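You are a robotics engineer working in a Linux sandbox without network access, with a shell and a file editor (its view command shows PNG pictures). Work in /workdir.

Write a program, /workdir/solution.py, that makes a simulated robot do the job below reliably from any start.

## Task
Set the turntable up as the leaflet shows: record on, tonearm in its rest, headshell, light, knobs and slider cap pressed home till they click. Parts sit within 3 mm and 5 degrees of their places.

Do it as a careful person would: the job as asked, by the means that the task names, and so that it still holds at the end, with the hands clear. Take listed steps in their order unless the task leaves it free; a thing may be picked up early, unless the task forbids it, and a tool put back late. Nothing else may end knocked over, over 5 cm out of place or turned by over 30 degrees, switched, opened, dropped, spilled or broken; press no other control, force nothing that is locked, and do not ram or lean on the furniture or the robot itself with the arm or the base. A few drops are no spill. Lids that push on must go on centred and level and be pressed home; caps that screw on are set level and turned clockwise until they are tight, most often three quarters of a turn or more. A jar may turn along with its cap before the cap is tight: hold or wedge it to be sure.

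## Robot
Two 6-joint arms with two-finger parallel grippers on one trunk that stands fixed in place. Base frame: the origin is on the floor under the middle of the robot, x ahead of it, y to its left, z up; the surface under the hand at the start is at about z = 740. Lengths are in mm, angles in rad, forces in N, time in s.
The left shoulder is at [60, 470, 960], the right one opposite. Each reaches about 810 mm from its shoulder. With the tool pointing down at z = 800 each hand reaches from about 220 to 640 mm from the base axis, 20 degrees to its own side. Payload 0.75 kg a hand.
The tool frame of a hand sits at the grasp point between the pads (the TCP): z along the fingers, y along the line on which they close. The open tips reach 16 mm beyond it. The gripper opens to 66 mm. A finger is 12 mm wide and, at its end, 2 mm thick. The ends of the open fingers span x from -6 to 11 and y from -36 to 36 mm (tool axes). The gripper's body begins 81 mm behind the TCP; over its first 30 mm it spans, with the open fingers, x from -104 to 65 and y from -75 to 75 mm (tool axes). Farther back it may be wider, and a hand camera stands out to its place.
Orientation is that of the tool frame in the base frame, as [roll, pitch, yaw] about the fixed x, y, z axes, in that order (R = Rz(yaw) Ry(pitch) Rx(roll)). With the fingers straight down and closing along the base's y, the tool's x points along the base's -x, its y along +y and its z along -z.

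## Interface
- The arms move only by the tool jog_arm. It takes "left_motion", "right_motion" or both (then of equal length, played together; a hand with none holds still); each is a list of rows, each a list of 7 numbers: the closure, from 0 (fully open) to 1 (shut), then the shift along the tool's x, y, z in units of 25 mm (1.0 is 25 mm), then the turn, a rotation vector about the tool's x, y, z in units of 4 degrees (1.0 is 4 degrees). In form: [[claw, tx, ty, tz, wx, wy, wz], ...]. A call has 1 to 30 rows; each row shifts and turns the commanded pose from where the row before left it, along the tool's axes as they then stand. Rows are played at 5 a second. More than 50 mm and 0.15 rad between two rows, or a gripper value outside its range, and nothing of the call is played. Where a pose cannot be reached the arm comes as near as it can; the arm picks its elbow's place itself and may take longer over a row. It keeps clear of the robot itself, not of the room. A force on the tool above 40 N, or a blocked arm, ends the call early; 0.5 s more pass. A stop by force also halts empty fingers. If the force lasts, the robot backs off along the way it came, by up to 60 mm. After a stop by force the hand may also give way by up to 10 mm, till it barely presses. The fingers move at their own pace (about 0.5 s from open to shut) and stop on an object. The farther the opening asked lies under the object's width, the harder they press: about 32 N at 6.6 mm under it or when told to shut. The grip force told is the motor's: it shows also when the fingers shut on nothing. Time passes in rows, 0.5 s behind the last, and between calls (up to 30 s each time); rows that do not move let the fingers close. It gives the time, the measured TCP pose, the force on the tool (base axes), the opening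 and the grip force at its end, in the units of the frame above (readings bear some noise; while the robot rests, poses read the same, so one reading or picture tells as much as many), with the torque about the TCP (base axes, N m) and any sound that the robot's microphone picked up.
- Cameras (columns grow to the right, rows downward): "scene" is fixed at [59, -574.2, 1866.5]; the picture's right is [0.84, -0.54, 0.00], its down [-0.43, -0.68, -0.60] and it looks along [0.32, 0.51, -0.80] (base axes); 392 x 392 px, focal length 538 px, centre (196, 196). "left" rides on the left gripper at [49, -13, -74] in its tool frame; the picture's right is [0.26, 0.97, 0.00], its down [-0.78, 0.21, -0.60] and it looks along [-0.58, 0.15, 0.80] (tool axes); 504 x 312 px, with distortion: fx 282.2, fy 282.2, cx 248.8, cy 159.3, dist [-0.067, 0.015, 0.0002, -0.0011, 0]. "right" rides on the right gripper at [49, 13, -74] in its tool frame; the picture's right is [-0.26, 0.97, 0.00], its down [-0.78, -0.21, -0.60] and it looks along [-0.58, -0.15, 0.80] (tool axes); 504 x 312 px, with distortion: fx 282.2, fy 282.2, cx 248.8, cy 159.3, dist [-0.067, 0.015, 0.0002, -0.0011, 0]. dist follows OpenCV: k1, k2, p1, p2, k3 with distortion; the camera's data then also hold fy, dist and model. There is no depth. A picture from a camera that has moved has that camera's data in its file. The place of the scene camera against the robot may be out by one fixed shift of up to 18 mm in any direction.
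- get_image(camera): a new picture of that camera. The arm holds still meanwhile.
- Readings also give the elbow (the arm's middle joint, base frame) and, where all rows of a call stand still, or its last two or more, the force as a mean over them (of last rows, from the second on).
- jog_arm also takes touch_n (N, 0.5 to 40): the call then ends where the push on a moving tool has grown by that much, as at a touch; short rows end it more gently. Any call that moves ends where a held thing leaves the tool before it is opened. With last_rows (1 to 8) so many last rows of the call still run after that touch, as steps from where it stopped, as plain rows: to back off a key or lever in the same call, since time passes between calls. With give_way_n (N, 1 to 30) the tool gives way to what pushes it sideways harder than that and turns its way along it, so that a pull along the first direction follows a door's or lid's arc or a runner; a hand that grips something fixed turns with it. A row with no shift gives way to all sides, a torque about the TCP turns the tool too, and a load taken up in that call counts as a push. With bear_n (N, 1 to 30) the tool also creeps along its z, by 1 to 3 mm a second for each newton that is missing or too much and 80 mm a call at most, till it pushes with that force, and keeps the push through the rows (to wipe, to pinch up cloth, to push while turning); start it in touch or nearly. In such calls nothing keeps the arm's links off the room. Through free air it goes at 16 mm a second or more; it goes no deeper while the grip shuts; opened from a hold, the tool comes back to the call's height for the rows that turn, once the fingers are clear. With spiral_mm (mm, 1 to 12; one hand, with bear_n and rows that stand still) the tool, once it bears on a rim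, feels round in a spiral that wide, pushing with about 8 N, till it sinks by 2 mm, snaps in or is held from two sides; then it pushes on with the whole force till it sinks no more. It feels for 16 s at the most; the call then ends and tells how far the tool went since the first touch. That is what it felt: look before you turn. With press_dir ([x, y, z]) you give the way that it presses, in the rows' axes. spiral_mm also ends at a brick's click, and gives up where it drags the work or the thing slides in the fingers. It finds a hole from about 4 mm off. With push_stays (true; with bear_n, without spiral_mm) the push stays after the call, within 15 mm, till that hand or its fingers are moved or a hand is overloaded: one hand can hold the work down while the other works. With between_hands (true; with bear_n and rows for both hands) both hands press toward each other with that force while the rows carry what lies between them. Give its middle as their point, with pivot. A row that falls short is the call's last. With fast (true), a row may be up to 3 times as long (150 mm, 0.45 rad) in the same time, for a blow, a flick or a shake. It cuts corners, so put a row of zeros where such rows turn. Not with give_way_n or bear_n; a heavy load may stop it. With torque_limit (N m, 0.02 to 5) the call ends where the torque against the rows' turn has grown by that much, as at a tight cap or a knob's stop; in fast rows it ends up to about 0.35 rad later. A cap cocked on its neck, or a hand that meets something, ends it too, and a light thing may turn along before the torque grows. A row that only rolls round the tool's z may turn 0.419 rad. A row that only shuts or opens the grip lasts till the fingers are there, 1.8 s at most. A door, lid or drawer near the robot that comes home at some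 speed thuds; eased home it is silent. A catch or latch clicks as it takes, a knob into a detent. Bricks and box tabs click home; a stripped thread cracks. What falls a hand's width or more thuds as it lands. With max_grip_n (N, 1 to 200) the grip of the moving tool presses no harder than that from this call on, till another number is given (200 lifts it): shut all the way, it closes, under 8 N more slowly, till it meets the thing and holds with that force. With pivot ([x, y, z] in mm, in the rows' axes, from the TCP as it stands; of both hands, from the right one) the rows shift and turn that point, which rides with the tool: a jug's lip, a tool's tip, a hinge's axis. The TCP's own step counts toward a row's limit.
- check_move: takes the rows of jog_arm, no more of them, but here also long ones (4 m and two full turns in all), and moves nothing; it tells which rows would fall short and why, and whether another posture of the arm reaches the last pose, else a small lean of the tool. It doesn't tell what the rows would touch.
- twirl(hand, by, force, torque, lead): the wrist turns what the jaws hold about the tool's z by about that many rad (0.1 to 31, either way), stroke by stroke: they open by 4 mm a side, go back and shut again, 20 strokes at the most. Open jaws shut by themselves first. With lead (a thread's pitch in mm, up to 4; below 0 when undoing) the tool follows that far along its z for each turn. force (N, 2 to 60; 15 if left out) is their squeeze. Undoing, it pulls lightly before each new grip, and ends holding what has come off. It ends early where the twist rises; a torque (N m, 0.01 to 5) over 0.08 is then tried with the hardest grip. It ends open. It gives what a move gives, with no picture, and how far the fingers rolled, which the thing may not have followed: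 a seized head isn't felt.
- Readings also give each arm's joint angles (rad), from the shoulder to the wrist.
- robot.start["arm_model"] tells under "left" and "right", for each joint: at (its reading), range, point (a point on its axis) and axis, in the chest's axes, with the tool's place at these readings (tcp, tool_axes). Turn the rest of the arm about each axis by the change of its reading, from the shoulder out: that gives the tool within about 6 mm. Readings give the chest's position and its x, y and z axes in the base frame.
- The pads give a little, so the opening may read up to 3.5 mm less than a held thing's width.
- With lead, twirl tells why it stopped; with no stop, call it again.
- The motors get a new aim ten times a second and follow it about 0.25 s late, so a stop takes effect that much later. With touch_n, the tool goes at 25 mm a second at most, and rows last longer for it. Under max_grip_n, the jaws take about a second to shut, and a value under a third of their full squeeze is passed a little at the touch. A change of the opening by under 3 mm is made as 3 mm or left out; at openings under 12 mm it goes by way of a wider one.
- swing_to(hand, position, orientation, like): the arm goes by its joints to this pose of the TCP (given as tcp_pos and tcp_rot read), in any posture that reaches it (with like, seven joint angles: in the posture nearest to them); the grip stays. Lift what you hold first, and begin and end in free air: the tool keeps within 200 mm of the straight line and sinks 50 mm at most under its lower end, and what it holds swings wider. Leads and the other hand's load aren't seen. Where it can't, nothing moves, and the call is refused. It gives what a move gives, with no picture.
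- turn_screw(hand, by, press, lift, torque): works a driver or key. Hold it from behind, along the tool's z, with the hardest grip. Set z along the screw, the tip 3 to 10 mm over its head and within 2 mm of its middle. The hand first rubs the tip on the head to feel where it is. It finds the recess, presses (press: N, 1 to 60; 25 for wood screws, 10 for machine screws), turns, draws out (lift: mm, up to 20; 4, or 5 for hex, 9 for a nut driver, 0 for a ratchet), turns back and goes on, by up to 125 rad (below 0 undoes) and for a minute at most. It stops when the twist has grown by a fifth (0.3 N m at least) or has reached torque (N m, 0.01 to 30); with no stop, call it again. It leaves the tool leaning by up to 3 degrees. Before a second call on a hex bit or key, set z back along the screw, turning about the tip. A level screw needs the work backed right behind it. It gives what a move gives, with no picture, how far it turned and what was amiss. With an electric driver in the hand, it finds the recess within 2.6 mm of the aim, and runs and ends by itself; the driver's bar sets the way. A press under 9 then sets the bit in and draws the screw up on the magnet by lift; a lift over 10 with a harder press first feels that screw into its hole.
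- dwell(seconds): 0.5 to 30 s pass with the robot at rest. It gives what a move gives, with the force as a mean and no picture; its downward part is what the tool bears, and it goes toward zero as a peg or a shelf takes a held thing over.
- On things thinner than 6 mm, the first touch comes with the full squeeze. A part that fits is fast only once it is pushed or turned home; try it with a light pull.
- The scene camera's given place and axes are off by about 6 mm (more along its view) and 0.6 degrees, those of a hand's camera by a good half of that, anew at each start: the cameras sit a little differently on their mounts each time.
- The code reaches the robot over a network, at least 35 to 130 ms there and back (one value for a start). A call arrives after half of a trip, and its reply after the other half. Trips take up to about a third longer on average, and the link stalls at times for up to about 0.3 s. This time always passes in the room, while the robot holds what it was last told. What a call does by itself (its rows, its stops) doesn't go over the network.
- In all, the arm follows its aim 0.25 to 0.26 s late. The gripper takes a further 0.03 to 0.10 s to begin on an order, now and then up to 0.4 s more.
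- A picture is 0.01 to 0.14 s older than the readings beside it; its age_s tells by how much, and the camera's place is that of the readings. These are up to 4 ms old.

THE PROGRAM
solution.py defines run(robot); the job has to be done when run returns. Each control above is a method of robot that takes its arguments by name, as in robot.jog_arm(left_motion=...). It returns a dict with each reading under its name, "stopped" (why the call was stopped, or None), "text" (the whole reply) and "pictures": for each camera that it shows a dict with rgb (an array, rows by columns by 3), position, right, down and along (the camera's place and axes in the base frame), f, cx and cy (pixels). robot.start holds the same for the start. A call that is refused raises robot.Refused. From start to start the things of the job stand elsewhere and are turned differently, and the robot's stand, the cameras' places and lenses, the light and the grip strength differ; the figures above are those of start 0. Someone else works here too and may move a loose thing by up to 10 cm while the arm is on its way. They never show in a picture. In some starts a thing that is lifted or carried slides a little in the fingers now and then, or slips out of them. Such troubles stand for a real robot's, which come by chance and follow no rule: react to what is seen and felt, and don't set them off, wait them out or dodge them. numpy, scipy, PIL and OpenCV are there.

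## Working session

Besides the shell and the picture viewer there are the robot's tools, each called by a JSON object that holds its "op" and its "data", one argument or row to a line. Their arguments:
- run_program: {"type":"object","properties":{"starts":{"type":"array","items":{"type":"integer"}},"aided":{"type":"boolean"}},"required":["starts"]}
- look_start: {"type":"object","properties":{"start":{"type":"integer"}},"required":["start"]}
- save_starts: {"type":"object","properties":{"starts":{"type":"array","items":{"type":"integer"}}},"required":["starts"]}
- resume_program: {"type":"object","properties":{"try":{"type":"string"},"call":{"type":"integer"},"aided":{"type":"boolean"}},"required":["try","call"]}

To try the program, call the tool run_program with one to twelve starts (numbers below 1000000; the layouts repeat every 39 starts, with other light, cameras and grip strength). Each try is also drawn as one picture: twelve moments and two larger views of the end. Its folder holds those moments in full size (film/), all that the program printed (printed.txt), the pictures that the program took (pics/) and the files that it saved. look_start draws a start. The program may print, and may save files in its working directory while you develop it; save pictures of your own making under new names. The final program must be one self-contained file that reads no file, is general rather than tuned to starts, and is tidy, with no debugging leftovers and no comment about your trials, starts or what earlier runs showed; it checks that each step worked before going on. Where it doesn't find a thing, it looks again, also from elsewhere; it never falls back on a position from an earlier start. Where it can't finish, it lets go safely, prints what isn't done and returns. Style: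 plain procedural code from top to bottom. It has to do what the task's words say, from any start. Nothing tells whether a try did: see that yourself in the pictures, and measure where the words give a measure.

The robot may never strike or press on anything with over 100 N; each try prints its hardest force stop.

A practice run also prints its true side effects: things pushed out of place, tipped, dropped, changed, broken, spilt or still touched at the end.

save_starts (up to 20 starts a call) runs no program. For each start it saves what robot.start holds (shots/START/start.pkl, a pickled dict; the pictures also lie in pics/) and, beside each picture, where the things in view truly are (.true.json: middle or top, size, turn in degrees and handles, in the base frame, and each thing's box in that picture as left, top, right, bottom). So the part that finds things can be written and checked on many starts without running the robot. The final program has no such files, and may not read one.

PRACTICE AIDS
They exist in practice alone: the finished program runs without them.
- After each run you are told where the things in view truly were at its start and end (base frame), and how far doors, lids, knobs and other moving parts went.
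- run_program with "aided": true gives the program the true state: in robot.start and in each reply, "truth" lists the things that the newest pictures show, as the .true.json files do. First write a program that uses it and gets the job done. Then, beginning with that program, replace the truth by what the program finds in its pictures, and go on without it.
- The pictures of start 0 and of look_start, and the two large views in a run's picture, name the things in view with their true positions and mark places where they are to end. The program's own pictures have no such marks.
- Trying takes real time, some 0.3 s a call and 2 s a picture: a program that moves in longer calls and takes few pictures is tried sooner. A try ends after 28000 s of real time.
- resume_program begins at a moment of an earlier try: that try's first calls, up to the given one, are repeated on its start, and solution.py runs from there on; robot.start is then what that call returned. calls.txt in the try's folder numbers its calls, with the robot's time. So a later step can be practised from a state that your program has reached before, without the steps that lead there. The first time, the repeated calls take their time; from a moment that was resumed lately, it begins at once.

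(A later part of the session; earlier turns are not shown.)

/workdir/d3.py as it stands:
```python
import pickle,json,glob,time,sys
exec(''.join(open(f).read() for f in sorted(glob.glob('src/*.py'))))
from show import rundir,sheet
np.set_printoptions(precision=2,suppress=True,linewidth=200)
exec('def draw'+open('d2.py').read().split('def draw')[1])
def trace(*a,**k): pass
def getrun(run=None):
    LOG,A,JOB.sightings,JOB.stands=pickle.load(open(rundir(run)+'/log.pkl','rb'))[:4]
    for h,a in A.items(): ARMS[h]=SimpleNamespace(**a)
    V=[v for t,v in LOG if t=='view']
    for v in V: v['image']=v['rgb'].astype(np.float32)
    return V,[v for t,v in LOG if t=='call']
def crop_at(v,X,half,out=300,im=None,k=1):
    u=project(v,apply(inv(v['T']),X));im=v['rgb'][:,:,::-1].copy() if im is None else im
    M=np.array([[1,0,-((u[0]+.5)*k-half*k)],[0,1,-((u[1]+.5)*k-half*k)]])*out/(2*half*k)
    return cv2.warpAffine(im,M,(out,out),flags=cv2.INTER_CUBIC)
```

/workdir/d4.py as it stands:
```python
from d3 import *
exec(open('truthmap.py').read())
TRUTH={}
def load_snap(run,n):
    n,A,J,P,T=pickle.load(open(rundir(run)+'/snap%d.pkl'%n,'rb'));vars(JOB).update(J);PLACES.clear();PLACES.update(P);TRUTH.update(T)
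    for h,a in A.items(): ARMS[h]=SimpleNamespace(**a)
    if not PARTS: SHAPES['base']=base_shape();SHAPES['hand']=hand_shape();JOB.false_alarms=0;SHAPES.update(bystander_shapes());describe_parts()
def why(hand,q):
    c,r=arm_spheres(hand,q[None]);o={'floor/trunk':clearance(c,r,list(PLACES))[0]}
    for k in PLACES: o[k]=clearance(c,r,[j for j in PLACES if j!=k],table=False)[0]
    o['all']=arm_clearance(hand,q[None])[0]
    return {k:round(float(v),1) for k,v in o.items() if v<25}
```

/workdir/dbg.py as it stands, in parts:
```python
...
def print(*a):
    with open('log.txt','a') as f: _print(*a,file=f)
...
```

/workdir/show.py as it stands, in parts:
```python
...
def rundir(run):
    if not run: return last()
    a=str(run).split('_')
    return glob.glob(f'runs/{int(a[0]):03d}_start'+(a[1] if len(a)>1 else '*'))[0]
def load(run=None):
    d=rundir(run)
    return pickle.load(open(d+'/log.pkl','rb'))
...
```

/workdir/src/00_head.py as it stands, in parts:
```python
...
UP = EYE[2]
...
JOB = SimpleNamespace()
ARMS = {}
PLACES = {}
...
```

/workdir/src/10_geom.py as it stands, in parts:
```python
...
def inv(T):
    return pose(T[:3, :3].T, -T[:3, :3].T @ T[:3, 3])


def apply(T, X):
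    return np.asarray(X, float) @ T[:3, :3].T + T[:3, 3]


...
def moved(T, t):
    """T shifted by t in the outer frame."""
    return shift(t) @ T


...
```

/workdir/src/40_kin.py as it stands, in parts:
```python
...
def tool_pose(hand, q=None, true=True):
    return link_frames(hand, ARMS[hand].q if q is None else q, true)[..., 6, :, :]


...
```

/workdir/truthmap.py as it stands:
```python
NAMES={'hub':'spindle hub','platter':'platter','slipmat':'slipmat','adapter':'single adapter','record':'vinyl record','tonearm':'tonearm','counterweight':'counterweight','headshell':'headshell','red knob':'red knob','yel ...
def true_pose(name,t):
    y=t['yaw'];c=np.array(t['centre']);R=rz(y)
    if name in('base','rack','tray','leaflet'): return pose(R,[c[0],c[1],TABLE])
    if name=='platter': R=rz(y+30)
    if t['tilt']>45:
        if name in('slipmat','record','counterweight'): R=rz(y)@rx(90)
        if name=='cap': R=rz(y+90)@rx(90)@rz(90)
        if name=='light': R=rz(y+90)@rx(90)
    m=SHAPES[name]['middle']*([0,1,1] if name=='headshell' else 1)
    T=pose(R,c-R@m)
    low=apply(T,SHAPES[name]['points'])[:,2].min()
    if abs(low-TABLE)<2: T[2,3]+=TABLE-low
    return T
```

View /workdir/v/a.png

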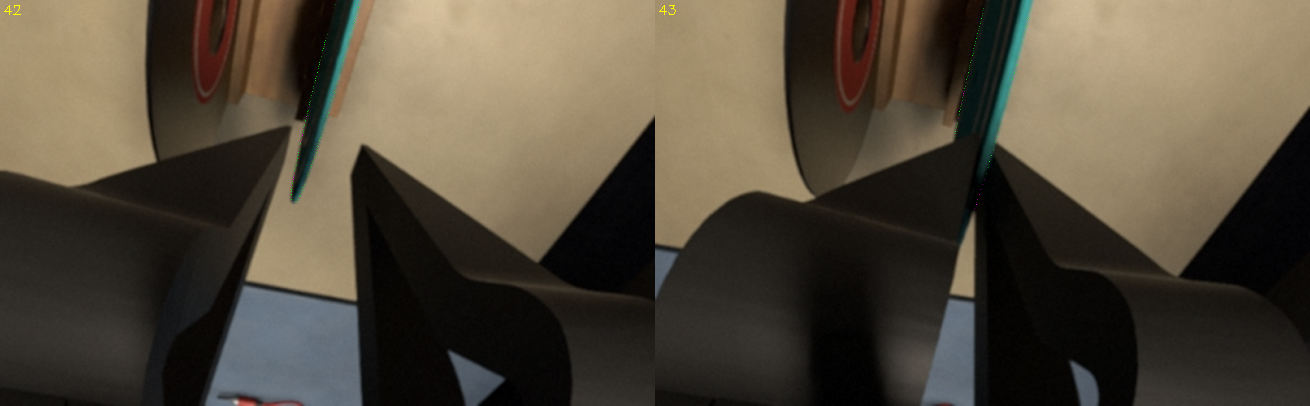

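```bash
cd /workdir && cat > q1.py <<'E'
from d4 import *
V,C=getrun('42_127')
for c in C:
    if 202<=c['n']<=207 and c['name']!='get_image':
        r=c['r'];print(c['n'],c['name'],r['left_tcp_pos'],np.round(r['left_tcp_rot'],2),np.delete(r['left_joint angles'],2),r['stopped'],r['left_ft_force'])
        if c['name']=='swing_to': print('   ',np.round(c['args']['position']),np.round(c['args']['like'],2))
        for t in r.get('truth') or []:
            if t['name'] in('slipmat','vinyl record','record rack'): print('      ',t['name'],t['centre'],t['yaw'],t['tilt'])
load_snap('42_127',191)
a=np.array([ 0.2,0.5,1.2,-0.02,1.42,1.7 ])
b=np.delete([c for c in C if c['n']==204][0]['args']['like'],2)
arm=ARMS['left'];arm.held='slipmat';arm.width=1
T=tool_pose('left',a);print(T)
arm.hold=inv(T)@moved(PLACES['slipmat'],43*UP);del PLACES['slipmat']
for s in np.linspace(0,1,11):
    q=a+s*(b-a);T=tool_pose('left',q);print(q,T[:3,3],(T@arm.hold)[:3,3],why('left',q))
E
python q1.py
```

```text
202 jog_arm [548.5, 375.5, 957.6] [-3.12  0.02 -1.64] [ 0.2   0.5   1.2  -0.02  1.42  1.7 ] None [0.6, -0.7, -4.3]
       slipmat [548.0, 374.0, 875.0] -91.0 90
       vinyl record [607.0, 372.0, 835.0] -91.0 91
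       record rack [579.0, 373.0, 760.0] -91.0 0
204 swing_to [474.8, 389.9, 1095.0] [-2.89 -0.01 -1.64] [ 0.2   0.05  1.42 -0.02  1.43  1.7 ] None [7.1, -2.0, 3.3]
    [ 471.  391. 1106.] [ 0.2   0.02  0.    1.42 -0.02  1.42  1.7 ]
       slipmat [493.0, 385.0, 1014.0] -92.0 103
       vinyl record [607.0, 372.0, 835.0] -91.0 91
       record rack [579.0, 373.0, 760.0] -91.0 0
205 swing_to [598.0, 346.2, 973.1] [-2.37  0.12 -1.82] [ 0.26  0.27  1.71 -0.24  0.4   1.72] None [0.6, 0.9, 2.9]
    [599. 342. 979.] [ 0.27  0.26  0.    1.71 -0.24  0.39  1.72]
       slipmat [655.0, 341.0, 910.0] -102.0 133
       vinyl record [686.0, 370.0, 823.0] -92.0 42
       record rack [609.0, 372.0, 793.0] -91.0 46
206 jog_arm [574.0, 249.0, 893.9] [-1.91  0.12 -2.19] [ 0.32  0.48  2.   -0.45 -0.61  1.73] None [1.7, 0.1, 2.4]
       slipmat [645.0, 214.0, 862.0] -123.0 159
       vinyl record [702.0, 369.0, 811.0] -92.0 31
       record rack [621.0, 372.0, 797.0] -91.0 57
207 jog_arm [503.0, 207.3, 877.5] [-1.66  0.04 -2.42] [ 0.35  0.6   2.15 -0.56 -1.15  1.73] None [2.4, -0.1, 2.2]
       slipmat [567.0, 152.0, 866.0] -137.0 174
       vinyl record [702.0, 369.0, 811.0] -92.0 31
       record rack [621.0, 372.0, 797.0] -91.0 57
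[[ -0.02  -1.     0.   547.3 ]
 [ -1.     0.02  -0.   379.46]
 [  0.    -0.    -1.   957.28]
 [  0.     0.     0.     1.  ]]
[ 0.2   0.5   1.2  -0.02  1.42  1.7 ] [547.3  379.46 957.28] [546.47 377.58 874.78] {'rack': 11.0, 'all': 11.0}
[ 0.2   0.45  1.22 -0.02  1.42  1.7 ] [542.04 380.56 974.36] [543.35 378.31 891.87] {}
[ 0.2   0.4   1.24 -0.02  1.42  1.7 ] [536.16 381.78 991.03] [539.59 379.16 908.61] {}
[ 0.2   0.36  1.27 -0.02  1.42  1.7 ] [ 529.68  383.11 1007.27] [535.23 380.13 924.98] {}
[ 0.2   0.31  1.29 -0.02  1.42  1.7 ] [ 522.62  384.55 1023.06] [530.29 381.21 940.95] {}
[ 0.2   0.26  1.31 -0.02  1.42  1.7 ] [ 515.01  386.1  1038.36] [524.79 382.38 956.5 ] {}
[ 0.2   0.21  1.33 -0.02  1.42  1.7 ] [ 506.86  387.74 1053.17] [518.76 383.66 971.61] {}
[ 0.2   0.16  1.35 -0.02  1.42  1.7 ] [ 498.22  389.47 1067.46] [512.21 385.04 986.25] {}
[ 0.2   0.12  1.38 -0.02  1.42  1.7 ] [ 489.11  391.3  1081.21] [ 505.19  386.5  1000.41] {}
[ 0.2   0.07  1.4  -0.02  1.42  1.7 ] [ 479.55  393.2  1094.4 ] [ 497.71  388.05 1014.06] {}
[ 0.2   0.02  1.42 -0.02  1.42  1.7 ] [ 469.58  395.19 1107.03] [ 489.8   389.68 1027.21] {}
```

```bash
cd /workdir && cat >> q1.py <<'E'
print({k:np.round(T[:3,3]) for k,T in PLACES.items()})
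print(JOB.evidence)
a=b;b=np.array([0.3,0.6,2.2,-0.6,-1.1,1.7])
for s in np.linspace(0,1,21):
    q=a+s*(b-a);T=tool_pose('left',q);print(q,T[:3,3],(T@arm.hold)[:3,3],why('left',q))
E
python q1.py | tail -24; sed -n '1,/SNAP.*hub/p' runs/042_start127/log.txt | cut -c1-170 | grep -iE "record|rack|slipmat"
```

```text
[ 0.2   0.02  1.42 -0.02  1.42  1.7 ] [ 469.58  395.19 1107.03] [ 489.8   389.68 1027.21] {}
{'base': array([565.,  88., 740.]), 'leaflet': array([802., -28., 740.]), 'adapter': array([365., -90., 740.]), 'headshell': array([352., -37., 752.]), 'blue knob': array([366., 258., 740.]), 'rack': array([576., 376., 740.]), 'yellow knob': array([370.,  83., 740.]), 'tray': array([ 516., -218.,  740.]), 'counterweight': array([ 490., -219.,  770.]), 'red knob': array([ 423., -166.,  740.]), 'cap': array([ 397., -252.,  747.]), 'light': array([ 300., -224.,  746.]), 'tonearm': array([ 562., -141.,  740.]), 'hub': array([567., 153., 788.]), 'platter': array([567., 153., 792.])}
{'leaflet': np.float64(27.338413447141647), 'adapter': np.float64(55.800002217292786), 'headshell': np.float64(43.800001829862595), 'blue knob': np.float64(30.000001192092896), 'slipmat': np.float64(89.80000361800194), 'rack': np.float64(55.90144082903862), 'yellow knob': np.float64(21.977749168872833), 'tray': np.float64(58.9495969414711), 'counterweight': np.float64(21.63505083322525), 'red knob': np.float64(30.600001215934753), 'cap': np.float64(19.80000078678131), 'light': np.float64(24.168492883443832), 'tonearm': np.float64(50.58178025484085)}
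[ 0.2   0.02  1.42 -0.02  1.42  1.7 ] [ 469.58  395.19 1107.03] [ 489.8   389.68 1027.21] {}
[ 0.21  0.05  1.46 -0.05  1.29  1.7 ] [ 491.59  394.42 1088.05] [ 516.73  390.22 1009.56] {}
[ 0.21  0.08  1.5  -0.08  1.17  1.7 ] [ 511.89  393.29 1069.52] [541.84 390.18 992.68] {}
[ 0.22  0.11  1.54 -0.11  1.04  1.7 ] [ 530.4   391.58 1051.49] [565.03 389.24 976.61] {}
[ 0.22  0.14  1.58 -0.14  0.92  1.7 ] [ 547.06  389.08 1033.98] [586.19 387.11 961.35] {}
[ 0.23  0.16  1.62 -0.17  0.79  1.7 ] [ 561.77  385.63 1017.02] [605.21 383.53 946.89] {}
[ 0.23  0.19  1.65 -0.2   0.66  1.7 ] [ 574.44  381.1  1000.62] [621.94 378.31 933.19] {}
[ 0.24  0.22  1.69 -0.23  0.54  1.7 ] [584.99 375.4  984.76] [636.25 371.33 920.22] {}
[ 0.24  0.25  1.73 -0.25  0.41  1.7 ] [593.3  368.49 969.48] [647.99 362.52 907.96] {}
[ 0.25  0.28  1.77 -0.28  0.29  1.7 ] [599.29 360.38 954.76] [657.   351.89 896.38] {}
[ 0.25  0.31  1.81 -0.31  0.16  1.7 ] [602.86 351.14 940.66] [663.13 339.51 885.49] {}
[ 0.26  0.34  1.85 -0.34  0.03  1.7 ] [603.92 340.87 927.2 ] [666.26 325.55 875.33] {}
[ 0.26  0.37  1.89 -0.37 -0.09  1.7 ] [602.43 329.73 914.48] [666.27 310.22 865.96] {}
[ 0.27  0.4   1.93 -0.4  -0.22  1.7 ] [598.33 317.94 902.56] [663.11 293.8  857.48] {}
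[ 0.27  0.43  1.97 -0.43 -0.34  1.7 ] [591.65 305.72 891.58] [656.75 276.63 850.02] {'platter': 24.5, 'all': 24.5}
[ 0.28  0.45  2.01 -0.46 -0.47  1.7 ] [582.43 293.34 881.67] [647.23 259.09 843.73] {'platter': 13.2, 'all': 13.2}
[ 0.28  0.48  2.04 -0.48 -0.6   1.7 ] [570.77 281.11 872.97] [634.66 241.59 838.8 ] {'base': 21.0, 'hub': 24.4, 'platter': 4.6, 'all': 4.6}
[ 0.29  0.51  2.08 -0.51 -0.72  1.7 ] [556.81 269.31 865.63] [619.23 224.57 835.42] {'base': 20.0, 'hub': 2.9, 'platter': 1.3, 'all': 1.3}
[ 0.29  0.54  2.12 -0.54 -0.85  1.7 ] [540.77 258.27 859.81] [601.2  208.45 833.79] {'base': 22.6, 'hub': 14.6, 'platter': 1.9, 'all': 1.9}
[ 0.3   0.57  2.16 -0.57 -0.97  1.7 ] [522.9  248.28 855.64] [580.89 193.67 834.06] {'platter': 6.7, 'all': 6.7}
[ 0.3  0.6  2.2 -0.6 -1.1  1.7] [503.52 239.63 853.25] [558.73 180.65 836.41] {'platter': 14.5, 'all': 14.5}
```

```bash
cd /workdir && cat src/65_find.py src/67_survey.py src/60_sight.py
```

```text
# ---------------------------------------------------------------- finding things wherever they lie

def colour_patches(view):
    """The hulls of the patches of each colour, once the picture is balanced on the table's own, and the table's pixels."""
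    hue, depth, level = cv2.split(cv2.cvtColor(view["image"], cv2.COLOR_RGB2HSV))
    table = (np.abs(hue - 45) < 20) & (np.abs(depth - 0.3) < 0.2) & (level > 45)
    if table.sum() > 3000:
        JOB.table_colour = np.median(view["image"][table], 0)
    balanced = cv2.GaussianBlur(view["image"], (0, 0), 0.6) / JOB.table_colour * TABLE_TINT
    hsv = cv2.cvtColor(balanced.astype(np.float32), cv2.COLOR_RGB2HSV)
    hsv[..., 0] = (hsv[..., 0] + 30) % 360 - 30
    patches, table = {}, cv2.inRange(hsv, *TABLE_PAINT)
    for colour, mask in [(colour, cv2.inRange(hsv, low, high)) for colour, low, high in PAINTS] + [("odd", ~table)]:
        contours = cv2.findContours(cv2.morphologyEx(mask, cv2.MORPH_OPEN, np.ones((2, 2))), cv2.RETR_CCOMP,
                                    cv2.CHAIN_APPROX_SIMPLE)[0]
        patches.setdefault(colour, []).extend(cv2.convexHull(c)[:, 0].astype(np.float32) - 1
                                              for c in contours if cv2.contourArea(c, True) < -15)
    return patches, cv2.erode(table, np.ones((7, 7)))


def middle_of(hull):
    m = cv2.moments(hull)
    return np.array([m["m10"], m["m01"]]) / m["m00"]


def on_level(view, pixel, z):
    """Where the sight line of a pixel meets a level plane."""
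    line = view["T"][:3, :3] @ rays(view, pixel)[0]
    return view["T"][:3, 3] + line * (z - view["T"][2, 3]) / min(line[2], -0.05)


def find_base(view):
    """Finds the base anew, by the row of coloured rings round its knobs' shafts."""
    patches = colour_patches(view)[0]
    rings = [[on_level(view, middle_of(hull), TABLE + DECK + 6 * (colour + " knob" in JOB.seated))
              for hull in patches[colour]] for colour in KNOB_SPOTS]
    yellow_spot = shift(*KNOB_SPOTS["yellow"], DECK)
    for red, yellow, blue in product(*rings):
        if abs(norm(red - blue) - 100) < 18 and norm(red + blue - 2 * yellow) < 22:
            row = pose(rz(heading(red - blue) - 90), [*(red + yellow + blue)[:2] / 3, TABLE + DECK])
            spread = carry_matrix(yellow_spot) * [3, 3, 3, 0.03, 0.03, 0.04]
            found = fit_base(view, inv(view["T"]) @ row @ inv(yellow_spot), spread)
            if found["support"] > 0.7 and found["count"] > 100:
                add_stand(view["T"] @ found["T"])
                add_sighting(view, found, len(JOB.stands) - 1)
                return True
    return False


def on_base(X):
    return bool((np.abs(apply(inv(PLACES["base"]), X)[:2]) < (160, 110)).all())


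def patch_poses(view, hull, name, dropped):
    """The poses in which a thing would best fill a patch of its colour."""
    points, area, pixel, rated = SHAPES[name]["painted"], cv2.contourArea(hull), middle_of(hull), []
    middle, eye = (points.min(0) + points.max(0)) / 2, inv(view["T"])
    for rest in SHAPES[name]["rests"][:None if dropped else 1]:
        mark = apply(rest, middle)
        floor = TABLE + DECK * (dropped and on_base(on_level(view, pixel, TABLE + DECK + mark[2])))
        at = on_level(view, pixel, floor + mark[2])
        span = 360 // SHAPES[name]["order"] if abs(rest[2, 2]) > 0.99 else 360
        share = area / np.pi / (view["f"] * norm(points - middle).max() / apply(eye, at)[2]) ** 2
        for turn in range(0, span, 15) if abs(at[0] - 480) < 330 and abs(at[1]) < 600 and 0.04 < share < 1.7 else ():
            T = pose(rz(turn), at) @ shift(-mark) @ rest
            drawn = cv2.convexHull(project(view, apply(eye @ T, points)).astype(np.float32))
            shared = cv2.intersectConvexConvex(drawn, hull)[0]
            rated.append((shared / (area + cv2.contourArea(drawn) - shared), T))
    rated.sort(key=lambda r: -r[0])
    return [T for share, T in rated[:4] if share > max(0.5, rated[0][0] - 0.12)]


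def guesses(view, patches, name):
    """Poses at which a thing may stand, with how far off they may be in mm and in rad."""
    if name in PLACES:
        yield PLACES[name], 3, 0.06
    for thing, stand, T in STOWAGE:
        if name == thing and stand in PLACES:
            yield PLACES[stand] @ T, 5, 0.04
        if name == stand == "rack" and thing in PLACES and abs(PLACES[thing][2, 2]) < 0.3:
            yield pose(rz(heading(PLACES[thing][:3, 2]) + 90), PLACES[thing][:3, 3]) @ shift(-T[:3, 3]), 5, 0.04
    if name == "leaflet":
        for y in (-100, 0, 100):
            yield pose(rz(-90), PLACES["base"][:3, 3] + (280, y, 0)), 35, 0.12
    form = SHAPES[name]
    for hull in patches.get(form["paint"], ()):
        for T in patch_poses(view, hull, name, name in JOB.handled):
            yield T, 2 + form["radius"] / 20, 0.15


def is_near(name, A, B):
    """Whether two poses of a thing are about the same."""
    form = SHAPES[name]
    axes = [2] if form["order"] > 6 else [0, 2]
    return norm(apply(A, form["middle"]) - apply(B, form["middle"])) < 4 and norm((A - B)[:3, axes].T).max() < 0.2


def overlap(name, T, other):
    """Whether a thing at T would stand where another one is noted."""
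    if other == name or any({name, other} == {thing, stand} for thing, stand, _ in STOWAGE):
        return False
    middle = apply(inv(PLACES[other]) @ T, SHAPES[name]["middle"])[None]
    return min(distance_to(s, middle)[0] for s in SHAPES[other]["solids"]) < 4


def take_stock(view, names):
    """Notes the loose things that a picture shows better than they were seen before, and where it shows the table."""
    patches, bare = colour_patches(view)
    for name in names:
        tried = []
        for T, doubt, turn in guesses(view, patches, name) if name not in JOB.seated and not holder(name) else ():
            rivals = [other for other in PLACES if overlap(name, T, other)]
            if any(other not in JOB.evidence for other in rivals) or any(is_near(name, T, other) for other in tried):
                continue
            found = measure_lying(view, name, T, doubt, turn, int(150 * doubt), rivals)
            tried += [found.T if found.good else T]
            if found.support > LEAST_SUPPORT.get(name, 0.7) and found.evidence > max(
                    JOB.evidence.get(other, LEAST_EVIDENCE) for other in [name, *rivals]):
                for other in rivals:
                    forget(other)
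                PLACES[name], JOB.evidence[name] = found.T, found.evidence
                JOB.ends_known.discard(name)
    grid = np.array(list(product(range(100, 900, 10), range(-600, 600, 10), [TABLE])))
    pixels = project(view, apply(inv(view["T"]), grid))
    JOB.bare_table = np.vstack([JOB.bare_table, grid[in_picture(view, pixels) & (pick_pixels(bare, pixels) > 250), :2]])


def forget(name):
    JOB.ends_known.discard(name)
    if name in PLACES:
        JOB.last_seen[name] = PLACES[name]
    for notes in (PLACES, JOB.evidence, JOB.seated):
        notes.pop(name, None)


def views_of(spots, distance=400, line=-UP, height=0):
    """Pictures of spots on the table from well above, each taken by the nearer of the empty hands."""
    for x, y in spots:
        for hand in nearer_first((x, y)):
            if not ARMS[hand].held and watch(hand, np.array([x, y, TABLE + height]), distance, line):
                yield take_picture(hand)
                break


def search_spots(near):
    """Spots from which the whole table is seen, beginning with the given one and those nearest to it."""
    return [tuple(near[:2]), *sorted(SURVEY, key=lambda spot: norm(spot - near[:2]))]


def tell_ends_apart(name):
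    """Looks closely at both ends of a lying part, to tell its top from its foot."""
    middle = apply(PLACES[name], SHAPES[name]["middle"])
    poses, votes = [PLACES[name], shift(middle) @ pose(rz(180)) @ shift(-middle) @ PLACES[name]], np.zeros(2)
    for side in (1, -1):
        for view in views_of([middle[:2]], 200, side * poses[0][:3, 2] - UP):
            votes += [measure_lying(view, name, T, 3, 0.08).evidence for T in poses]
    trace("ends", votes=votes)
    PLACES[name] = poses[votes.argmax()]
    if votes.max() < 20:
        raise Missing(name)
    JOB.ends_known.add(name)


def look_for_base(near):
    for distance in (400, 340):
        if any(find_base(view) for view in views_of(search_spots(near), distance)):
            return
    raise Setback("the base isn't to be seen")


def look_for(name, near):
    """Looks for a part, first round the given point and then all over the table, and notes all else that shows."""
    JOB.evidence = dict.fromkeys(JOB.evidence, LEAST_EVIDENCE)
    for distance, line in ((340, -UP), (280, (0.5, 0, -1)), (400, (-0.3, 0, -1))):
        for view in views_of(search_spots(near), distance, line):
            sight_base(view)
            take_stock(view, THINGS)
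            if name in PLACES:
                return
    raise Setback(f"the {name} isn't to be seen")


def tour(hand):
    """Looks at the base from several sides and in several postures, to learn how the arm truly stands."""
    park(OTHER[hand])
    nudges = list(product(range(-30, 31, 15), (-10, 0, 10, 20), (-20, 0, 20)))
    for spot, distance, side, tilt, spin in TOUR:
        target = apply(PLACES["base"], (*spot, DECK))
        azimuth = heading(target - SHOULDERS[hand]) + side
        turns = [tool_turn(azimuth + a, tilt + b, spin + c) for a, b, c in nudges]
        if go_to_view(hand, target, distance, turns, np.abs(nudges) @ [1, 2, 1] / 15):
            view = take_picture(hand)
            try:
                sight_base(view)
            except Missing:
                if not find_base(view):
                    look_for_base(target)


def get_bearings():
    """Finds the base, calibrates both arms on it and notes what lies on the table."""
    PLACES["unseen"] = shift(0, 0, TABLE)
    for hand in ARMS:
        sight_fingers(make_view(hand, JOB.robot.start["pictures"][hand]))
    look_for_base(np.array([500, -60]))
    for hand in ("right", "left"):
        tour(hand)
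    views = list(views_of(SURVEY))
    del PLACES["unseen"]
    for view in views:
        take_stock(view, THINGS)
    for view in views:
        take_stock(view, [name for name in THINGS if name not in PLACES or name == "rack"])


# ---------------------------------------------------------------- measuring things that are about where expected

def holder(name):
    return next((hand for hand, arm in ARMS.items() if arm.held == name), None)


def blockers_in(view, but):
    """The fingers and all things other than the named ones, as they stand in a camera's frame."""
    eye = inv(view["T"])
    found = [(finger_shape(view["width"]), inv(camera_pose(view["hand"])), 0.8)]
    found += [(SHAPES[name], eye @ T, -0.5 if name == "base" else 0.3) for name, T in PLACES.items()
              if name not in (*but, "unseen")]
    for hand, arm in ARMS.items():
        if arm.held not in (None, *but):
            found.append((SHAPES[arm.held], eye @ tool_pose(hand) @ arm.hold, 1.5))
        if hand != view["hand"]:
            found += [(form, eye @ tool_pose(hand), 2) for form in (finger_shape(arm.width), SHAPES["hand"])]
    return found


def add_sighting(view, found, stand):
    JOB.sightings.append(dict(hand=view["hand"], q=view["q"], stand=stand, T=found["T"], information=found["information"]))
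    calibrate()
    view["T"] = tool_pose(view["hand"], view["q"]) @ camera_pose(view["hand"])
    if JOB.stands:
        note_base(JOB.stands[-1])


def add_stand(T):
    """Notes that the base now stands somewhere else."""
    JOB.stands.append(pose(rz(heading(T[:3, 0])), [*T[:2, 3], TABLE]))


def sight_fingers(view):
    """Measures how the camera sits against the fingers."""
    eye = ARMS[view["hand"]].camera
    found = fit(view, finger_shape(view["width"]), inv(eye), carry_matrix(eye) * ERROR_SPREADS[7], tries=4000)
    if found["support"] > 0.7:
        add_sighting(view, found, None)
    return found["support"] > 0.7


def note_base(base):
    """Notes where the base and the parts that sit on it are."""
    PLACES["base"] = base
    for name, T in JOB.seated.items():
        PLACES[name] = base @ T


def fit_base(view, T, spread):
    """Fits the base, with the parts on it hiding what is behind them. A good fit is then freed of the guess's pull."""
    covers = [dict(s, middle=apply(seat, s["middle"]), planes=s["planes"] @ inv(seat))
              for name, seat in JOB.seated.items() for s in SHAPES[name]["solids"]]
    form = dict(SHAPES["base"], solids=SHAPES["base"]["solids"] + covers)
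    blockers = blockers_in(view, ["base", *JOB.seated])
    found = fit(view, form, T, spread, blockers, tries=6000, keep=3)
    trace("base", view, found)
    if found["support"] > 0.7 and found["count"] > 100:
        freed = refine(view, form, found["T"], found["T"], 3 * spread, blockers, (1, 0.7))
        found.update(T=freed["T"], information=freed["information"])
    return found


def sight_base(view):
    """The base's pose as this picture shows it, or as noted if it shows little of it. The calibration learns from it."""
    expected, A, noise = sighting_slopes(view["hand"], view["q"], len(JOB.stands) - 1)
    for slide in (0, 7):
        doubt = 2 * A @ JOB.doubt @ A.T + 16 * noise + slide ** 2 * np.diag([1, 1, 0, 0, 0, 3e-5])
        found = fit_base(view, expected, np.linalg.cholesky(doubt))
        if found["count"] < 60:
            break
        if found["support"] > 0.7 and (slide or found["surprise"] < 4):
            if slide:
                add_stand(view["T"] @ found["T"])
            if slide or found["count"] > 100:
                add_sighting(view, found, len(JOB.stands) - 1)
            return view["T"] @ found["T"]
    if found["count"] > 90 and found["support"] < 0.42 - 0.12 * JOB.false_alarms:
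        raise Missing("base")
    return PLACES["base"]


def measure(view, name, T, axes, sizes, tries=2500, through=()):
    """Fits a thing whose pose T is known to within the sizes: three shifts and three turns in the frame axes."""
    spread = carry_matrix(inv(T) @ axes) * sizes
    found = fit(view, SHAPES[name], inv(view["T"]) @ T, spread, blockers_in(view, [name, *through]), tries)
    trace(name, view, found)
    return SimpleNamespace(T=view["T"] @ found["T"], support=found["support"], count=found["count"], fit=found,
                           evidence=found["evidence"], good=found["support"] > 0.6 and found["count"] > 25)


def measure_lying(view, name, T, doubt, turn, tries=2500, through=()):
    """Fits a thing that rests on something level, within doubt mm and turn rad of T."""
    tilt, axes = 0.03 if name in DISCS else 0.008, shift(apply(T, SHAPES[name]["middle"]))
    found = measure(view, name, T, axes, [doubt, doubt, 1, tilt, tilt, turn], tries, through)
    if name == "platter" and found.good:
        spoke_turns = [found.T @ pose(rz(angle)) for angle in range(-60, 60, 10)]
        found = max((measure(view, name, T, axes, [0.3, 0.3, 0.3, 0.002, 0.002, 0.1], 100, through) for T in spoke_turns),
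                    key=lambda candidate: candidate.evidence)
    return found


def sight_lying(view, name):
    """Measures a thing that lies near its noted place, and notes the new one."""
    for doubt, turn in ((3, 0.06), (7, 0.2)):
        found = measure_lying(view, name, PLACES[name], doubt, turn)
        if found.good:
            PLACES[name], JOB.evidence[name] = found.T, found.evidence
            return
    raise Missing(name)


def sight_from_aside(view, hand, tool):
    """Measures along the sight line of a hand's own camera, with the other hand's picture, how a part sits in it."""
    arm = ARMS[hand]
    at, own_line = apply(tool, TIP - [0, 0, 5]), tool[:3, :3] @ ry(SIGHT_SLANT)[:, 2]
    across = unit(np.cross(at - view["T"][:3, 3], own_line))
    axes = pose(np.c_[across, np.cross(own_line, across), own_line], at)
    found = measure(view, arm.held, tool @ arm.hold, axes, [0.8, 0.3, 3, 0.012, 0.05, 0.01])
    if found.good:
        trace("aside", change=step_of(inv(axes) @ found.T @ inv(tool @ arm.hold) @ axes))
        arm.hold = inv(tool) @ found.T
    return found.good


def sight_held(view, hand):
    """Measures how a part sits in a hand. A picture tells little about how far away a small part is."""
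    arm, tool = ARMS[hand], tool_pose(hand)
    depth = min(2, (SHAPES[arm.held]["radius"] / 40) ** 2)
    for sizes in ([2, 0.6, depth, 0.025, 0.06, 0.025], [6, 1, 3 * depth + 1, 0.12, 0.3, 0.15]):
        found = measure(view, arm.held, tool @ arm.hold, tool @ pose(ry(SIGHT_SLANT), TIP - [0, 0, 5]), sizes)
        if found.good:
            trace("hold", change=step_of(inv(tool) @ found.T @ inv(arm.hold)))
            arm.hold = inv(tool) @ found.T
            return True
    return False
```

```bash
cd /workdir && cat > q2.py <<'E'
from d4 import *
import sys
run=sys.argv[1]
V,C=getrun(run)
import glob
n=sorted(int(f.split('snap')[1][:-4]) for f in glob.glob(rundir(run)+'/snap*.pkl'))[0]
load_snap(run,n)
print(n,list(PLACES))
for v in V:
    if v['n']<=n:
        for tag,f in v['fits']:
            if tag in('record',): print(v['i'],tag,'%.2f %d %.1f'%(f['support'],f['count'],f['evidence']),apply(v['T'],f['T'][:3,3]))
print([ (v['i'],v['n']) for v in V if v['n']<=n])
E
python q2.py 42_127; cat src/00_head.py
```

```text
80 ['base', 'leaflet', 'hub', 'adapter', 'headshell', 'blue knob', 'platter', 'slipmat', 'rack', 'yellow knob', 'tray', 'counterweight', 'red knob', 'cap', 'light', 'tonearm']
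[(0, 0), (1, 0), (2, 3), (3, 7), (4, 10), (5, 14), (6, 19), (7, 22), (8, 25), (9, 28), (10, 31), (11, 34), (12, 38), (13, 41), (14, 44), (15, 47), (16, 50), (17, 53), (18, 56), (19, 59), (20, 62), (21, 65), (22, 68), (23, 71), (24, 74), (25, 77), (26, 80)]
"""Sets the turntable up as its leaflet shows, with two arms and their hand cameras."""
from collections import Counter
from contextlib import suppress
from itertools import islice, product
from types import SimpleNamespace

import cv2
import numpy as np
from scipy.spatial import ConvexHull
from scipy.spatial.transform import Rotation

EYE = np.eye(3)
UP = EYE[2]
TABLE = 740.0

# The arms: waist, shoulder, elbow, forearm, wrist and roll.
SHOULDERS = {"left": np.array([60.0, 470, 960]), "right": np.array([60.0, -470, 960])}
JOINT_SIGNS = {"left": np.array([-1, 1, 1, -1, 1, -1]), "right": np.ones(6)}
JOINT_AXES = np.array([2, 1, 1, 2, 1, 2])
LINKS = [(offset, ((axis + 1) % 3, (axis + 2) % 3)) for axis, offset in
         zip(JOINT_AXES, [(0, 0, 0), (0, 0, 0), (59.55, 0, 300), (0, 0, 300), (0, 0, 0), (0, 0, 0)])]
HAND_LENGTH = 199.8
FULL_OPENING = 66.0
EMPTY_WIDTH = 0.25
PAD_GIVE = 1.5
TIP = np.array([2.9, 0, 16])
STANDOFF = 42.0
SIGHT_SLANT = -28
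VIEW_AIM = np.array([0, -0.18, 0.984])
FOREARM_RADIUS = 42.0
TRUNK_FRONT, STAND_FRONT, STAND_TOP = 90.0, 182.0, 840.0
OTHER = {"left": "right", "right": "left"}
LEAST_BEND = 0.15
MASSES = [(1, 0.8, (10, 0, 210)), (2, 0.32, (0, 0, 110)), (3, 0.41, (0, 0, -45)), (4, 0.115, (0, 0, 42)),
          (5, 0.85, (-17, 0, 112))]
COMPLIANCE = np.array([12.5, 4.4, 4.3, 18, 14, 18]) / 1e6
SAG = np.array([0, 2.6, 2.2, 9, 7, 0]) / 1000
FRICTION = np.array([4, 12.5, 7.5, 2.5, 2.5, 4]) / 1000
ROW_UNITS = np.repeat([25, np.radians(4)], 3)

# How far off the mount, the six links and the camera may be: three shifts and three turns each.
ERROR_SPREADS = np.repeat([[3, 0.005]] + 6 * [[0.7, 0.002]] + [[3, 0.004]], 3, axis=1)
ERROR_SPREADS[range(1, 7), 3 + JOINT_AXES] = [0.02, 0.01, 0.01, 0.045, 0.045, 0.045]

# For each colour, how redness, yellowness and brightness drop at its outer edge, and how much any edge counts.
COLOURS = ["any", "dark", "light", "steel", "red", "yellow", "blue", "green", "gold", "orange", "teal", "wood"]
TINTS = np.array([[0, 0, 0, 1], [0, 0, -0.6, 0.2], [0, 0, 0.6, 0.2], [-0.3, -1, 0, 0.55], [1, 0, 0, 0.1],
                  [0, 1, 0, 0.1], [-0.3, -1, 0, 0.1], [-1, 0, 0, 0.1], [0.3, 1, 0, 0.15], [1, 0.4, 0, 0.1],
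                  [-1, -0.5, 0, 0.1], [1, 0.6, 0, 0.3]], np.float32)
EDGE_NOISE = 1.5
LEAST_EVIDENCE = 10
LEAST_SUPPORT = {"rack": 0.48, "light": 0.58}

# The ranges of hue, saturation and brightness of the things' colours, with the table at TABLE_TINT.
TABLE_TINT = np.array([1, 0.913, 0.733])
TABLE_PAINT = ((33, 0.17, 0.45), (50, 0.38, 2))
PAINTS = [("red", (-20, 0.35, 0.25), (14, 1, 9)), ("red", (-25, 0.14, 0.25), (20, 1, 9)),
          ("blue", (205, 0.3, 0.25), (245, 1, 9)), ("blue", (200, 0.1, 0.25), (265, 1, 9)),
          ("orange", (14, 0.5, 0.3), (27, 1, 9)), ("wood", (25, 0.38, 0.3), (35, 0.75, 9)),
          ("yellow", (35, 0.42, 0.3), (62, 1, 9)), ("green", (95, 0.3, 0.25), (157, 1, 9)),
          ("teal", (150, 0.3, 0.08), (200, 1, 9)), ("grey", (-30, 0, 0.2), (330, 0.15, 9)),
          ("white", (-30, 0, 0.9), (330, 0.13, 9)), ("white", (-30, 0, 0.5), (330, 0.16, 9))]

# The turntable's base, in its own frame: x toward the controls, y toward the back.
DECK = 45.5
POST, PIVOT, REST, SOCKET, TAB = (-64, 12), (58, 50), (58, -12), (4, -84), (126, -80)
KNOB_SPOTS = {"red": (126, 72), "yellow": (126, 22), "blue": (126, -28)}
BARE_POSTS = {"light": (SOCKET, 17.9), "tonearm": (PIVOT, 34),
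              **{colour + " knob": (spot, 5.9) for colour, spot in KNOB_SPOTS.items()}}
BRACE_SPOTS = np.array([(20, 92, DECK), (100, 97, DECK), (95, -98, DECK), (25, -55, DECK), (-20, -92, DECK),
                        (-54, 12, DECK + 39)])
DISCS = ("slipmat", "record")
STANCE_KEYS = ("cost", "tool", "pose", "hold", "back", "away", "askew", "opening")
LEG_COST = 5.0
AWKWARD_COST = 30.0
STAGING_AIMS = [(300, 0), (330, 130), (330, -130), (360, 260), (360, -260), (450, 240), (450, -240)]

# Spots on the table to look at, and views of the base: spot, distance, side, tilt and spin of the tool.
SURVEY = [(x, side * y) for side in (1, -1)
          for x, y in ((470, 40), (300, 100), (300, 330), (470, 460), (640, 350), (470, 240), (640, 120))]
TOUR = [((90, 0), 330, 0, 10, 0), ((60, 0), 310, 50, 15, 0), ((60, 0), 310, -50, 15, 0), ((70, 20), 300, 0, 20, 90),
        ((70, -20), 300, 0, 30, 180), ((40, 0), 290, 45, 30, 180), ((40, 0), 290, -45, 30, -90)]

JOB = SimpleNamespace()
ARMS = {}
PLACES = {}
SHAPES = {}
STOWAGE = []
PARTS = {}
THINGS = []


class Setback(Exception):
    """A step that didn't work and may be tried again."""


class Missing(Setback):
    """The named thing isn't where it was noted."""
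```

```bash
cd /workdir && cat src/27_parts.py src/20_shapes.py
```

```text
# ---------------------------------------------------------------- the parts
# Each part's frame has z up as the part is to sit; the counterweight's z is its bore.

def grips(point, closing, approach, width, reach, tilts=np.arange(-180, 180, 7.5), sides=(1, -1), cost=0.0):
    """Ways to hold a part at a point: the fingertips reach so far beyond it, tilted about the closing line."""
    found = []
    for tilt, side in product(tilts, sides):
        y, z = side * unit(closing), rot(unit(closing) * np.radians(tilt)) @ approach
        R = np.c_[np.cross(y, z), y, z]
        found.append((pose(R, point - R @ (TIP - [0, 0, reach])), width, cost))
    return found


def add_part(name, paint, pieces, holds, seat, engaged, way=-UP, order=1, flips=False, rests=(EYE,), clicks=False,
             hover=12, nose=(0, 0, 0), host=None, painted=None):
    """Notes a part, which is pushed home the given way."""
    form = SHAPES[name] = shape(pieces, paint, painted, order, rests)
    turns = [pose(rz(360 * k / order)) for k in range(order)]
    turns += [T @ shift(form["middle"]) @ pose(rx(180)) @ shift(-form["middle"]) for T in turns if flips]
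    tools, widths, costs = map(np.array, zip(*holds))
    PARTS[name] = SimpleNamespace(
        holds=tools, widths=widths, costs=costs, turns=np.array(turns), round=order > 6, seat=seat,
        engaged=engaged, way=np.array(way, float), clicks=clicks, hover=hover, nose=nose, host=host)


def platter_pieces():
    pieces = [dict(edges=only_edges(rod(75, 0, 14.7, "any"), lambda x, y, z: z < 14)["edges"])]
    for inner, outer, count in ((62, 75, 24), (19.4, 27.7, 12)):
        pieces += [printed_circle(outer, 15, "any"), printed_circle(inner, 15, "any", hole=True)]
        half = inner * np.tan(np.pi / count)
        pieces += [block((inner, -half, 0), (outer - 0.6, half, 15), "any", weight=0, T=pose(rz(360 * k / count)))
                   for k in range(count)]
    return pieces + [only_edges(block((27, -5.4, 0), (62.5, 5.4, 14.8), "any", weight=2, T=pose(rz(angle))),
                                lambda x, y, z: np.abs(np.hypot(x, y) - 45) < 16) for angle in (0, 120, 240)]


def disc_pieces(radius, colour, circles):
    return [rod(radius, 0, 2, colour)] + [printed_circle(r, z, ink, hole=hole, facing=z - 1)
                                          for r, ink, hole in circles for z in (0, 2)]


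def describe_parts():
    """The parts in the leaflet's order."""
    X, Y, down, lengthwise = EYE[0], EYE[1], -UP, pose(rx(-90))
    post, tube = shift(*POST, DECK + 2), shift(*PIVOT, DECK + 30.8)
    upright = np.arange(-67.5, 68, 7.5)

    add_part("hub", "yellow", [rod(26, 0, 4.4, "gold"), rod(17.9, 4.4, 19, "any", ends=(0, 0.6)), printed_circle(17.3, 19, "any"),
                     rod(3.5, 19, 41.5, "any", ends=(0, 0.6))],
             grips((0, 0, 15.5), Y, down, 36, 5, sides=[1]), post, 16, order=36)
    add_part("platter", "grey", platter_pieces(), grips((0, 0, 9), Y, down, 55.4, 6, np.arange(-15, 53, 7.5)) +
             grips((0, 0, 11), Y, down, 55.4, 5, np.arange(30, 53, 7.5), cost=1.5),
             post @ shift(0, 0, 4), 15, order=3, flips=True, hover=35, host="hub")
    add_part("slipmat", "teal", disc_pieces(83.7, "teal", [(3.6, "teal", True), (50, "light", True), (54.8, "light", False),
                                                   (70.3, "light", True), (75, "light", False)]),
             grips((76, 0, 1), UP, -X, 2, 7, [0], [1]), post @ shift(0, 0, 19), 13, order=36, flips=True, rests=(rx(90), EYE), host="hub")
    add_part("adapter", "orange", [turned([(18.4, 0), (18.7, 0.3), (18.7, 11), (15.8, 16)], "orange"),
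                         printed_circle(15.8, 16, "any"), printed_circle(3.6, 16, "any", hole=True),
                         printed_circle(3.6, 0, "any", hole=True, facing=-1)],
             grips((0, 0, 8), Y, down, 37.4, 4, sides=[1]), post @ shift(0, 0, 21), 21, order=36, host="hub")
    add_part("record", "red", [rod(44, 0, 2, "red", weight=0)] + disc_pieces(87.4, "dark", [(19.3, "red", True), (44, "red", False)]),
             grips((79.5, 0, 1), UP, -X, 2, 7, [0], [1]), post @ shift(0, 0, 21), 11, order=36, flips=True, rests=(rx(90), EYE), host="adapter", painted=1)

    T = shift(0, 0, 19) @ lengthwise
    add_part("tonearm", "grey", [rod(14, 0, 27.1, "any", ends=(0.7, 0.9)), rod(4, -84.2, -13.4, "any", T),
                         rod(6.25, -100, -84.2, "any", T, (0.3, 0.3)), rod(4.5, 13.4, 49, "any", T, (0, 0.5)),
                         printed_circle(3.15, -100, "dark", T, facing=-1, weight=2)],
             [hold for turn in (0, -25, 25) for hold in
              grips((0, 0, 16), rz(turn) @ X, down, 28, 8, upright, cost=abs(turn) / 40)],
             shift(*PIVOT, DECK + 11.8), 15)
    add_part("counterweight", "odd", [rod(14, -8, 8, "any", ends=(0.6, 0.6))] +
             [printed_circle(4.5, 8 * side, "dark", facing=side) for side in (1, -1)],
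             grips((0, 0, 0), Y, X, 28, 5, np.arange(-90, 91, 7.5), [1]), tube @ shift(0, 28, 0) @ lengthwise, 29, way=-Y,
             order=36, flips=True, hover=7, host="tonearm")
    add_part("headshell", "red", [block((-9, -46.2, 2), (9, -6.2, 4.3), "red"), block((-7.8, -41.7, -12.5), (7.8, -11.2, 2), "red"),
                           rod(5.55, -6.2, 0, "any", lengthwise), rod(3, 0, 9.9, "gold", lengthwise, (0, 0.5)),
                           block((9, -40, 3.8), (21.5, -36.7, 4.8), "any")],
             grips((0, -21, -1), X, down, 18, 6, upright), tube @ shift(0, -100, 0), 10, way=Y, clicks=True, hover=8, nose=(0, 10, 0), host="tonearm", painted=2)

    for colour, spot in KNOB_SPOTS.items():
        add_part(colour + " knob", colour, [rod(10.55, 0, 18.8, colour, ends=(0, 0.7)), printed_circle(6.6, 19, colour, hole=True)],
                 grips((0, 0, 11.5), Y, down, 21, 6, sides=[1]) + grips((0, 0, 14), Y, down, 21, 4, upright, [1], 1.5),
                 shift(*spot, DECK + 2.5), 12, order=36, clicks=True)
    add_part("cap", "green", [block((-7.2, -11.1, 0), (7.2, 11.1, 17), "green", 2.2), printed_box(1.1, 9.1, 17, "light"),
                     printed_box(4.6, 1.25, 0, "dark", facing=-1)],
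             grips((0, 0, 9.5), Y, down, 22, 3, sides=[1]) + grips((0, 0, 10), X, down, 14.4, 4, sides=[1]) +
             grips((0, 0, 8.5), UP, X, 17, 3), shift(*TAB, DECK + 2.5), 9.5, order=2, rests=(ry(90), EYE), clicks=True)
    add_part("light", "white", [rod(6.85, 0, 40, "any", ends=(0.5, 0.7)), rod(3, -10.8, 0, "gold", ends=(0.5, 0)),
                       dict(edges=only_edges(rod(6.9, 27.2, 34.3, "blue"), lambda x, y, z: np.abs(z - 30.7) > 3)["edges"])],
             grips((0, 0, 22), Y, down, 13.7, 2.5, sides=[1]) + grips((0, 0, 14.6), UP, X, 51, 2.5, [0], cost=1.5),
             shift(*SOCKET, DECK + 12.2), 11, order=36, rests=(ry(90),), clicks=True, nose=(0, 0, -11), painted=1)

    THINGS.extend([*DISCS, "rack", "tray", "leaflet", *(name for name in PARTS if name not in DISCS)])
    for name in DISCS:
        SHAPES[name]["rests"][0][2, 3] += 8
        STOWAGE.extend((name, "rack", shift(0, y, 0) @ SHAPES[name]["rests"][0]) for y in (-28, 30))
    STOWAGE.append(("counterweight", "tray", shift(0, -25.5, 30) @ lengthwise))


# ---------------------------------------------------------------- shapes
# A shape is a list of convex solids and printed lines. Each is cut into short edges that carry
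# the normals of the faces beside them, a point on their inner side and the colour found there.

def cut_edges(a, b, na, nb, inner, colour, weight, printed):
    count = np.ceil(norm(b - a) / np.clip(norm(b - a) / 40, 1.5, 6)).astype(int)
    i = np.repeat(np.arange(len(a)), count)
    along = ((np.arange(len(i)) - np.repeat(np.cumsum(count) - count, count) + 0.5) / count[i])[:, None]
    return dict(mid=a[i] + along * (b - a)[i], run=((b - a) / count[:, None])[i], na=na[i], nb=nb[i],
                inner=np.broadcast_to(inner, a.shape)[i], colour=np.full(len(i), COLOURS.index(colour)),
                weight=np.full(len(i), float(weight)), printed=np.full(len(i), printed))


def solid(points, colour, weight=1.0, T=np.eye(4), rounded=False):
    """The hull of points given in frame T. Its bounds are a box there, or a cylinder about z if rounded."""
    low, high = np.min(points, 0), np.max(points, 0)
    bounds = inv(T @ shift((low + high) / 2)), (high - low) / 2, rounded * (high - low)[:2].min() / 2
    points = apply(T, points)
    hull = ConvexHull(points)
    face, corner = np.nonzero(hull.neighbors > np.arange(len(hull.simplices))[:, None])
    na, nb = hull.equations[face, :3], hull.equations[hull.neighbors[face, corner], :3]
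    bent = (na * nb).sum(1) < 0.99999
    a, b = (points[hull.simplices[face, (corner + k) % 3]][bent] for k in (1, 2))
    middle = points.mean(0)
    return dict(edges=cut_edges(a, b, na[bent], nb[bent], middle, colour, weight, False), points=points,
                planes=np.unique(hull.equations.round(5), axis=0), middle=middle,
                radius=norm(points - middle).max(), bounds=bounds, colour=colour)


def circle_points(r, z):
    a = np.linspace(0, 2 * np.pi, int(np.clip(4 * r, 24, 120)), endpoint=False)
    return np.c_[r * np.cos(a), r * np.sin(a), np.full(len(a), float(z))]


def turned(profile, colour, T=np.eye(4), weight=1.0):
    """A solid of revolution about z, from (radius, height) pairs."""
    widest = max(r for r, _ in profile)
    ring = circle_points(widest, 0) / widest
    return solid(np.vstack([ring * r + [0, 0, z] for r, z in profile]), colour, weight, T, rounded=True)


def rod(r, z0, z1, colour, T=np.eye(4), ends=(0, 0), weight=1.0):
    """A cylinder about z, with chamfers of the given sizes at its two ends."""
    profile = {(r - ends[0], z0), (r, z0 + ends[0]), (r, z1 - ends[1]), (r - ends[1], z1)}
    return turned(sorted(profile), colour, T, weight)


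def block(low, high, colour, fillet=0.0, weight=1.0, T=np.eye(4)):
    low, high = np.array(low, float), np.array(high, float)
    signs = np.array(list(product((-1, 1), repeat=3)))
    ball = unit([v for v in product(range(3), repeat=3) if max(v) == 2]) if fillet else np.zeros((1, 3))
    points = (low + high) / 2 + signs[:, None] * ((high - low) / 2 - fillet + fillet * ball)
    return solid(points.reshape(-1, 3), colour, weight, T)


def printed_lines(a, b, inner, facing, colour, weight=1.0):
    a, b = np.array(a, float), np.array(b, float)
    facing = np.broadcast_to(np.array(facing, float), a.shape)
    return dict(edges=cut_edges(a, b, facing, facing, inner, colour, weight, True))


def printed_circle(r, z, colour, T=np.eye(4), hole=False, facing=1, weight=1.0):
    """A circle on a face across z; the colour lies inside it, or outside if it is a hole."""
    ring = circle_points(r, z)
    inner = apply(T, ring * [1.5, 1.5, 1] if hole else ring * [0.5, 0.5, 1])
    return printed_lines(apply(T, ring), apply(T, np.roll(ring, 1, 0)), inner, facing * T[:3, 2], colour, weight)


def printed_box(half_x, half_y, z, colour, T=np.eye(4), facing=1, weight=1.0):
    corners = apply(T, [(half_x, half_y, z), (-half_x, half_y, z), (-half_x, -half_y, z), (half_x, -half_y, z)])
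    return printed_lines(corners, np.roll(corners, 1, 0), corners.mean(0), facing * T[:3, 2], colour, weight)


def shape(pieces, paint=None, painted=None, order=1, rests=(EYE,)):
    """A shape whose first solids have the paint. It looks the same after 1 / order of a turn about z."""
    edges = {key: np.concatenate([p["edges"][key] for p in pieces]) for key in pieces[0]["edges"]}
    edges["piece"] = np.concatenate([np.full(len(p["edges"]["mid"]), i) for i, p in enumerate(pieces)])
    solids = [p for p in pieces if "planes" in p]
    points = np.vstack([s["points"] for s in solids])
    middle = (points.min(0) + points.max(0)) / 2
    return dict(edges=edges, solids=solids, points=points, middle=middle, radius=norm(points - middle).max(), order=order,
                paint=paint, painted=np.vstack([s["points"] for s in solids[:painted]]),
                rests=[pose(R, [0, 0, -(points @ R[2]).min()]) for R in rests])


def only_edges(piece, wanted):
    """The piece, of which only the edges at the wanted places are looked for."""
    piece["edges"]["weight"] *= wanted(*piece["edges"]["mid"].T)
    return piece


def distance_to(s, X):
    """The signed distance of points from the bounds of a solid."""
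    T, half, corner = s["bounds"]
    d = np.abs(apply(T, X)) - half
    flat = d[:, :2] + corner
    across = norm(np.maximum(flat, 0)) + np.minimum(flat.max(1), 0) - corner
    return np.hypot(np.maximum(across, 0), np.maximum(d[:, 2], 0)) + np.minimum(np.maximum(across, d[:, 2]), 0)


def hidden(X, eye, solids, margin):
    """Which points are cut off from the eye by the solids, grown by the margin."""
    out = np.zeros(len(X), bool)
    ray = X - eye
    square = (ray * ray).sum(1)
    for s in solids:
        to = s["middle"] - eye
        near = norm(np.clip(ray @ to / square, 0, 1)[:, None] * ray - to) < s["radius"] + 2 * max(margin, 0)
        near = np.flatnonzero(near & ~out)
        if len(near):
            slope = ray[near] @ s["planes"][:, :3].T
            height = s["planes"][:, :3] @ eye + s["planes"][:, 3] - margin
            t = -height / np.where(np.abs(slope) < 1e-9, 1e-9, slope)
            enter = np.where(slope <= -1e-9, t, 0).max(1)
            leave = np.where(slope > -1e-9, t, 1).min(1)
            out[near] = np.maximum(enter, 0) < np.minimum(leave, 1)
    return out
```

```bash
cd /workdir && cat > q3.py <<'E'
from d4 import *
import glob,os
for d in sorted(glob.glob('runs/04[0-2]_*')+glob.glob('runs/03[5-9]_*')):
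    f=sorted(glob.glob(d+'/snap*.pkl'),key=lambda f:int(f.split('snap')[1][:-4]))
    if not f or 'SNAP' not in open(d+'/log.txt').read(): continue
    first=[l for l in open(d+'/log.txt') if l.startswith('SNAP')][0]
    if 'hub' not in first: continue
    n,A,J,P,T=pickle.load(open(f[0],'rb'))
    allp=['leaflet', 'hub', 'adapter', 'headshell', 'blue knob', 'platter', 'slipmat','record', 'rack', 'yellow knob', 'tray', 'counterweight', 'red knob', 'cap', 'light', 'tonearm']
    print(d,[k for k in allp if k not in P],{k:int(J['evidence'][k]) for k in('record','rack','leaflet','tray') if k in J['evidence']})
E
python q3.py
```

```text
Traceback (most recent call last):
  File "/workdir/q3.py", line 10, in <module>
    print(d,[k for k in allp if k not in P],{k:int(J['evidence'][k]) for k in('record','rack','leaflet','tray') if k in J['evidence']})
                                                                                                                        ~^^^^^^^^^^^^
KeyError: 'evidence'
```

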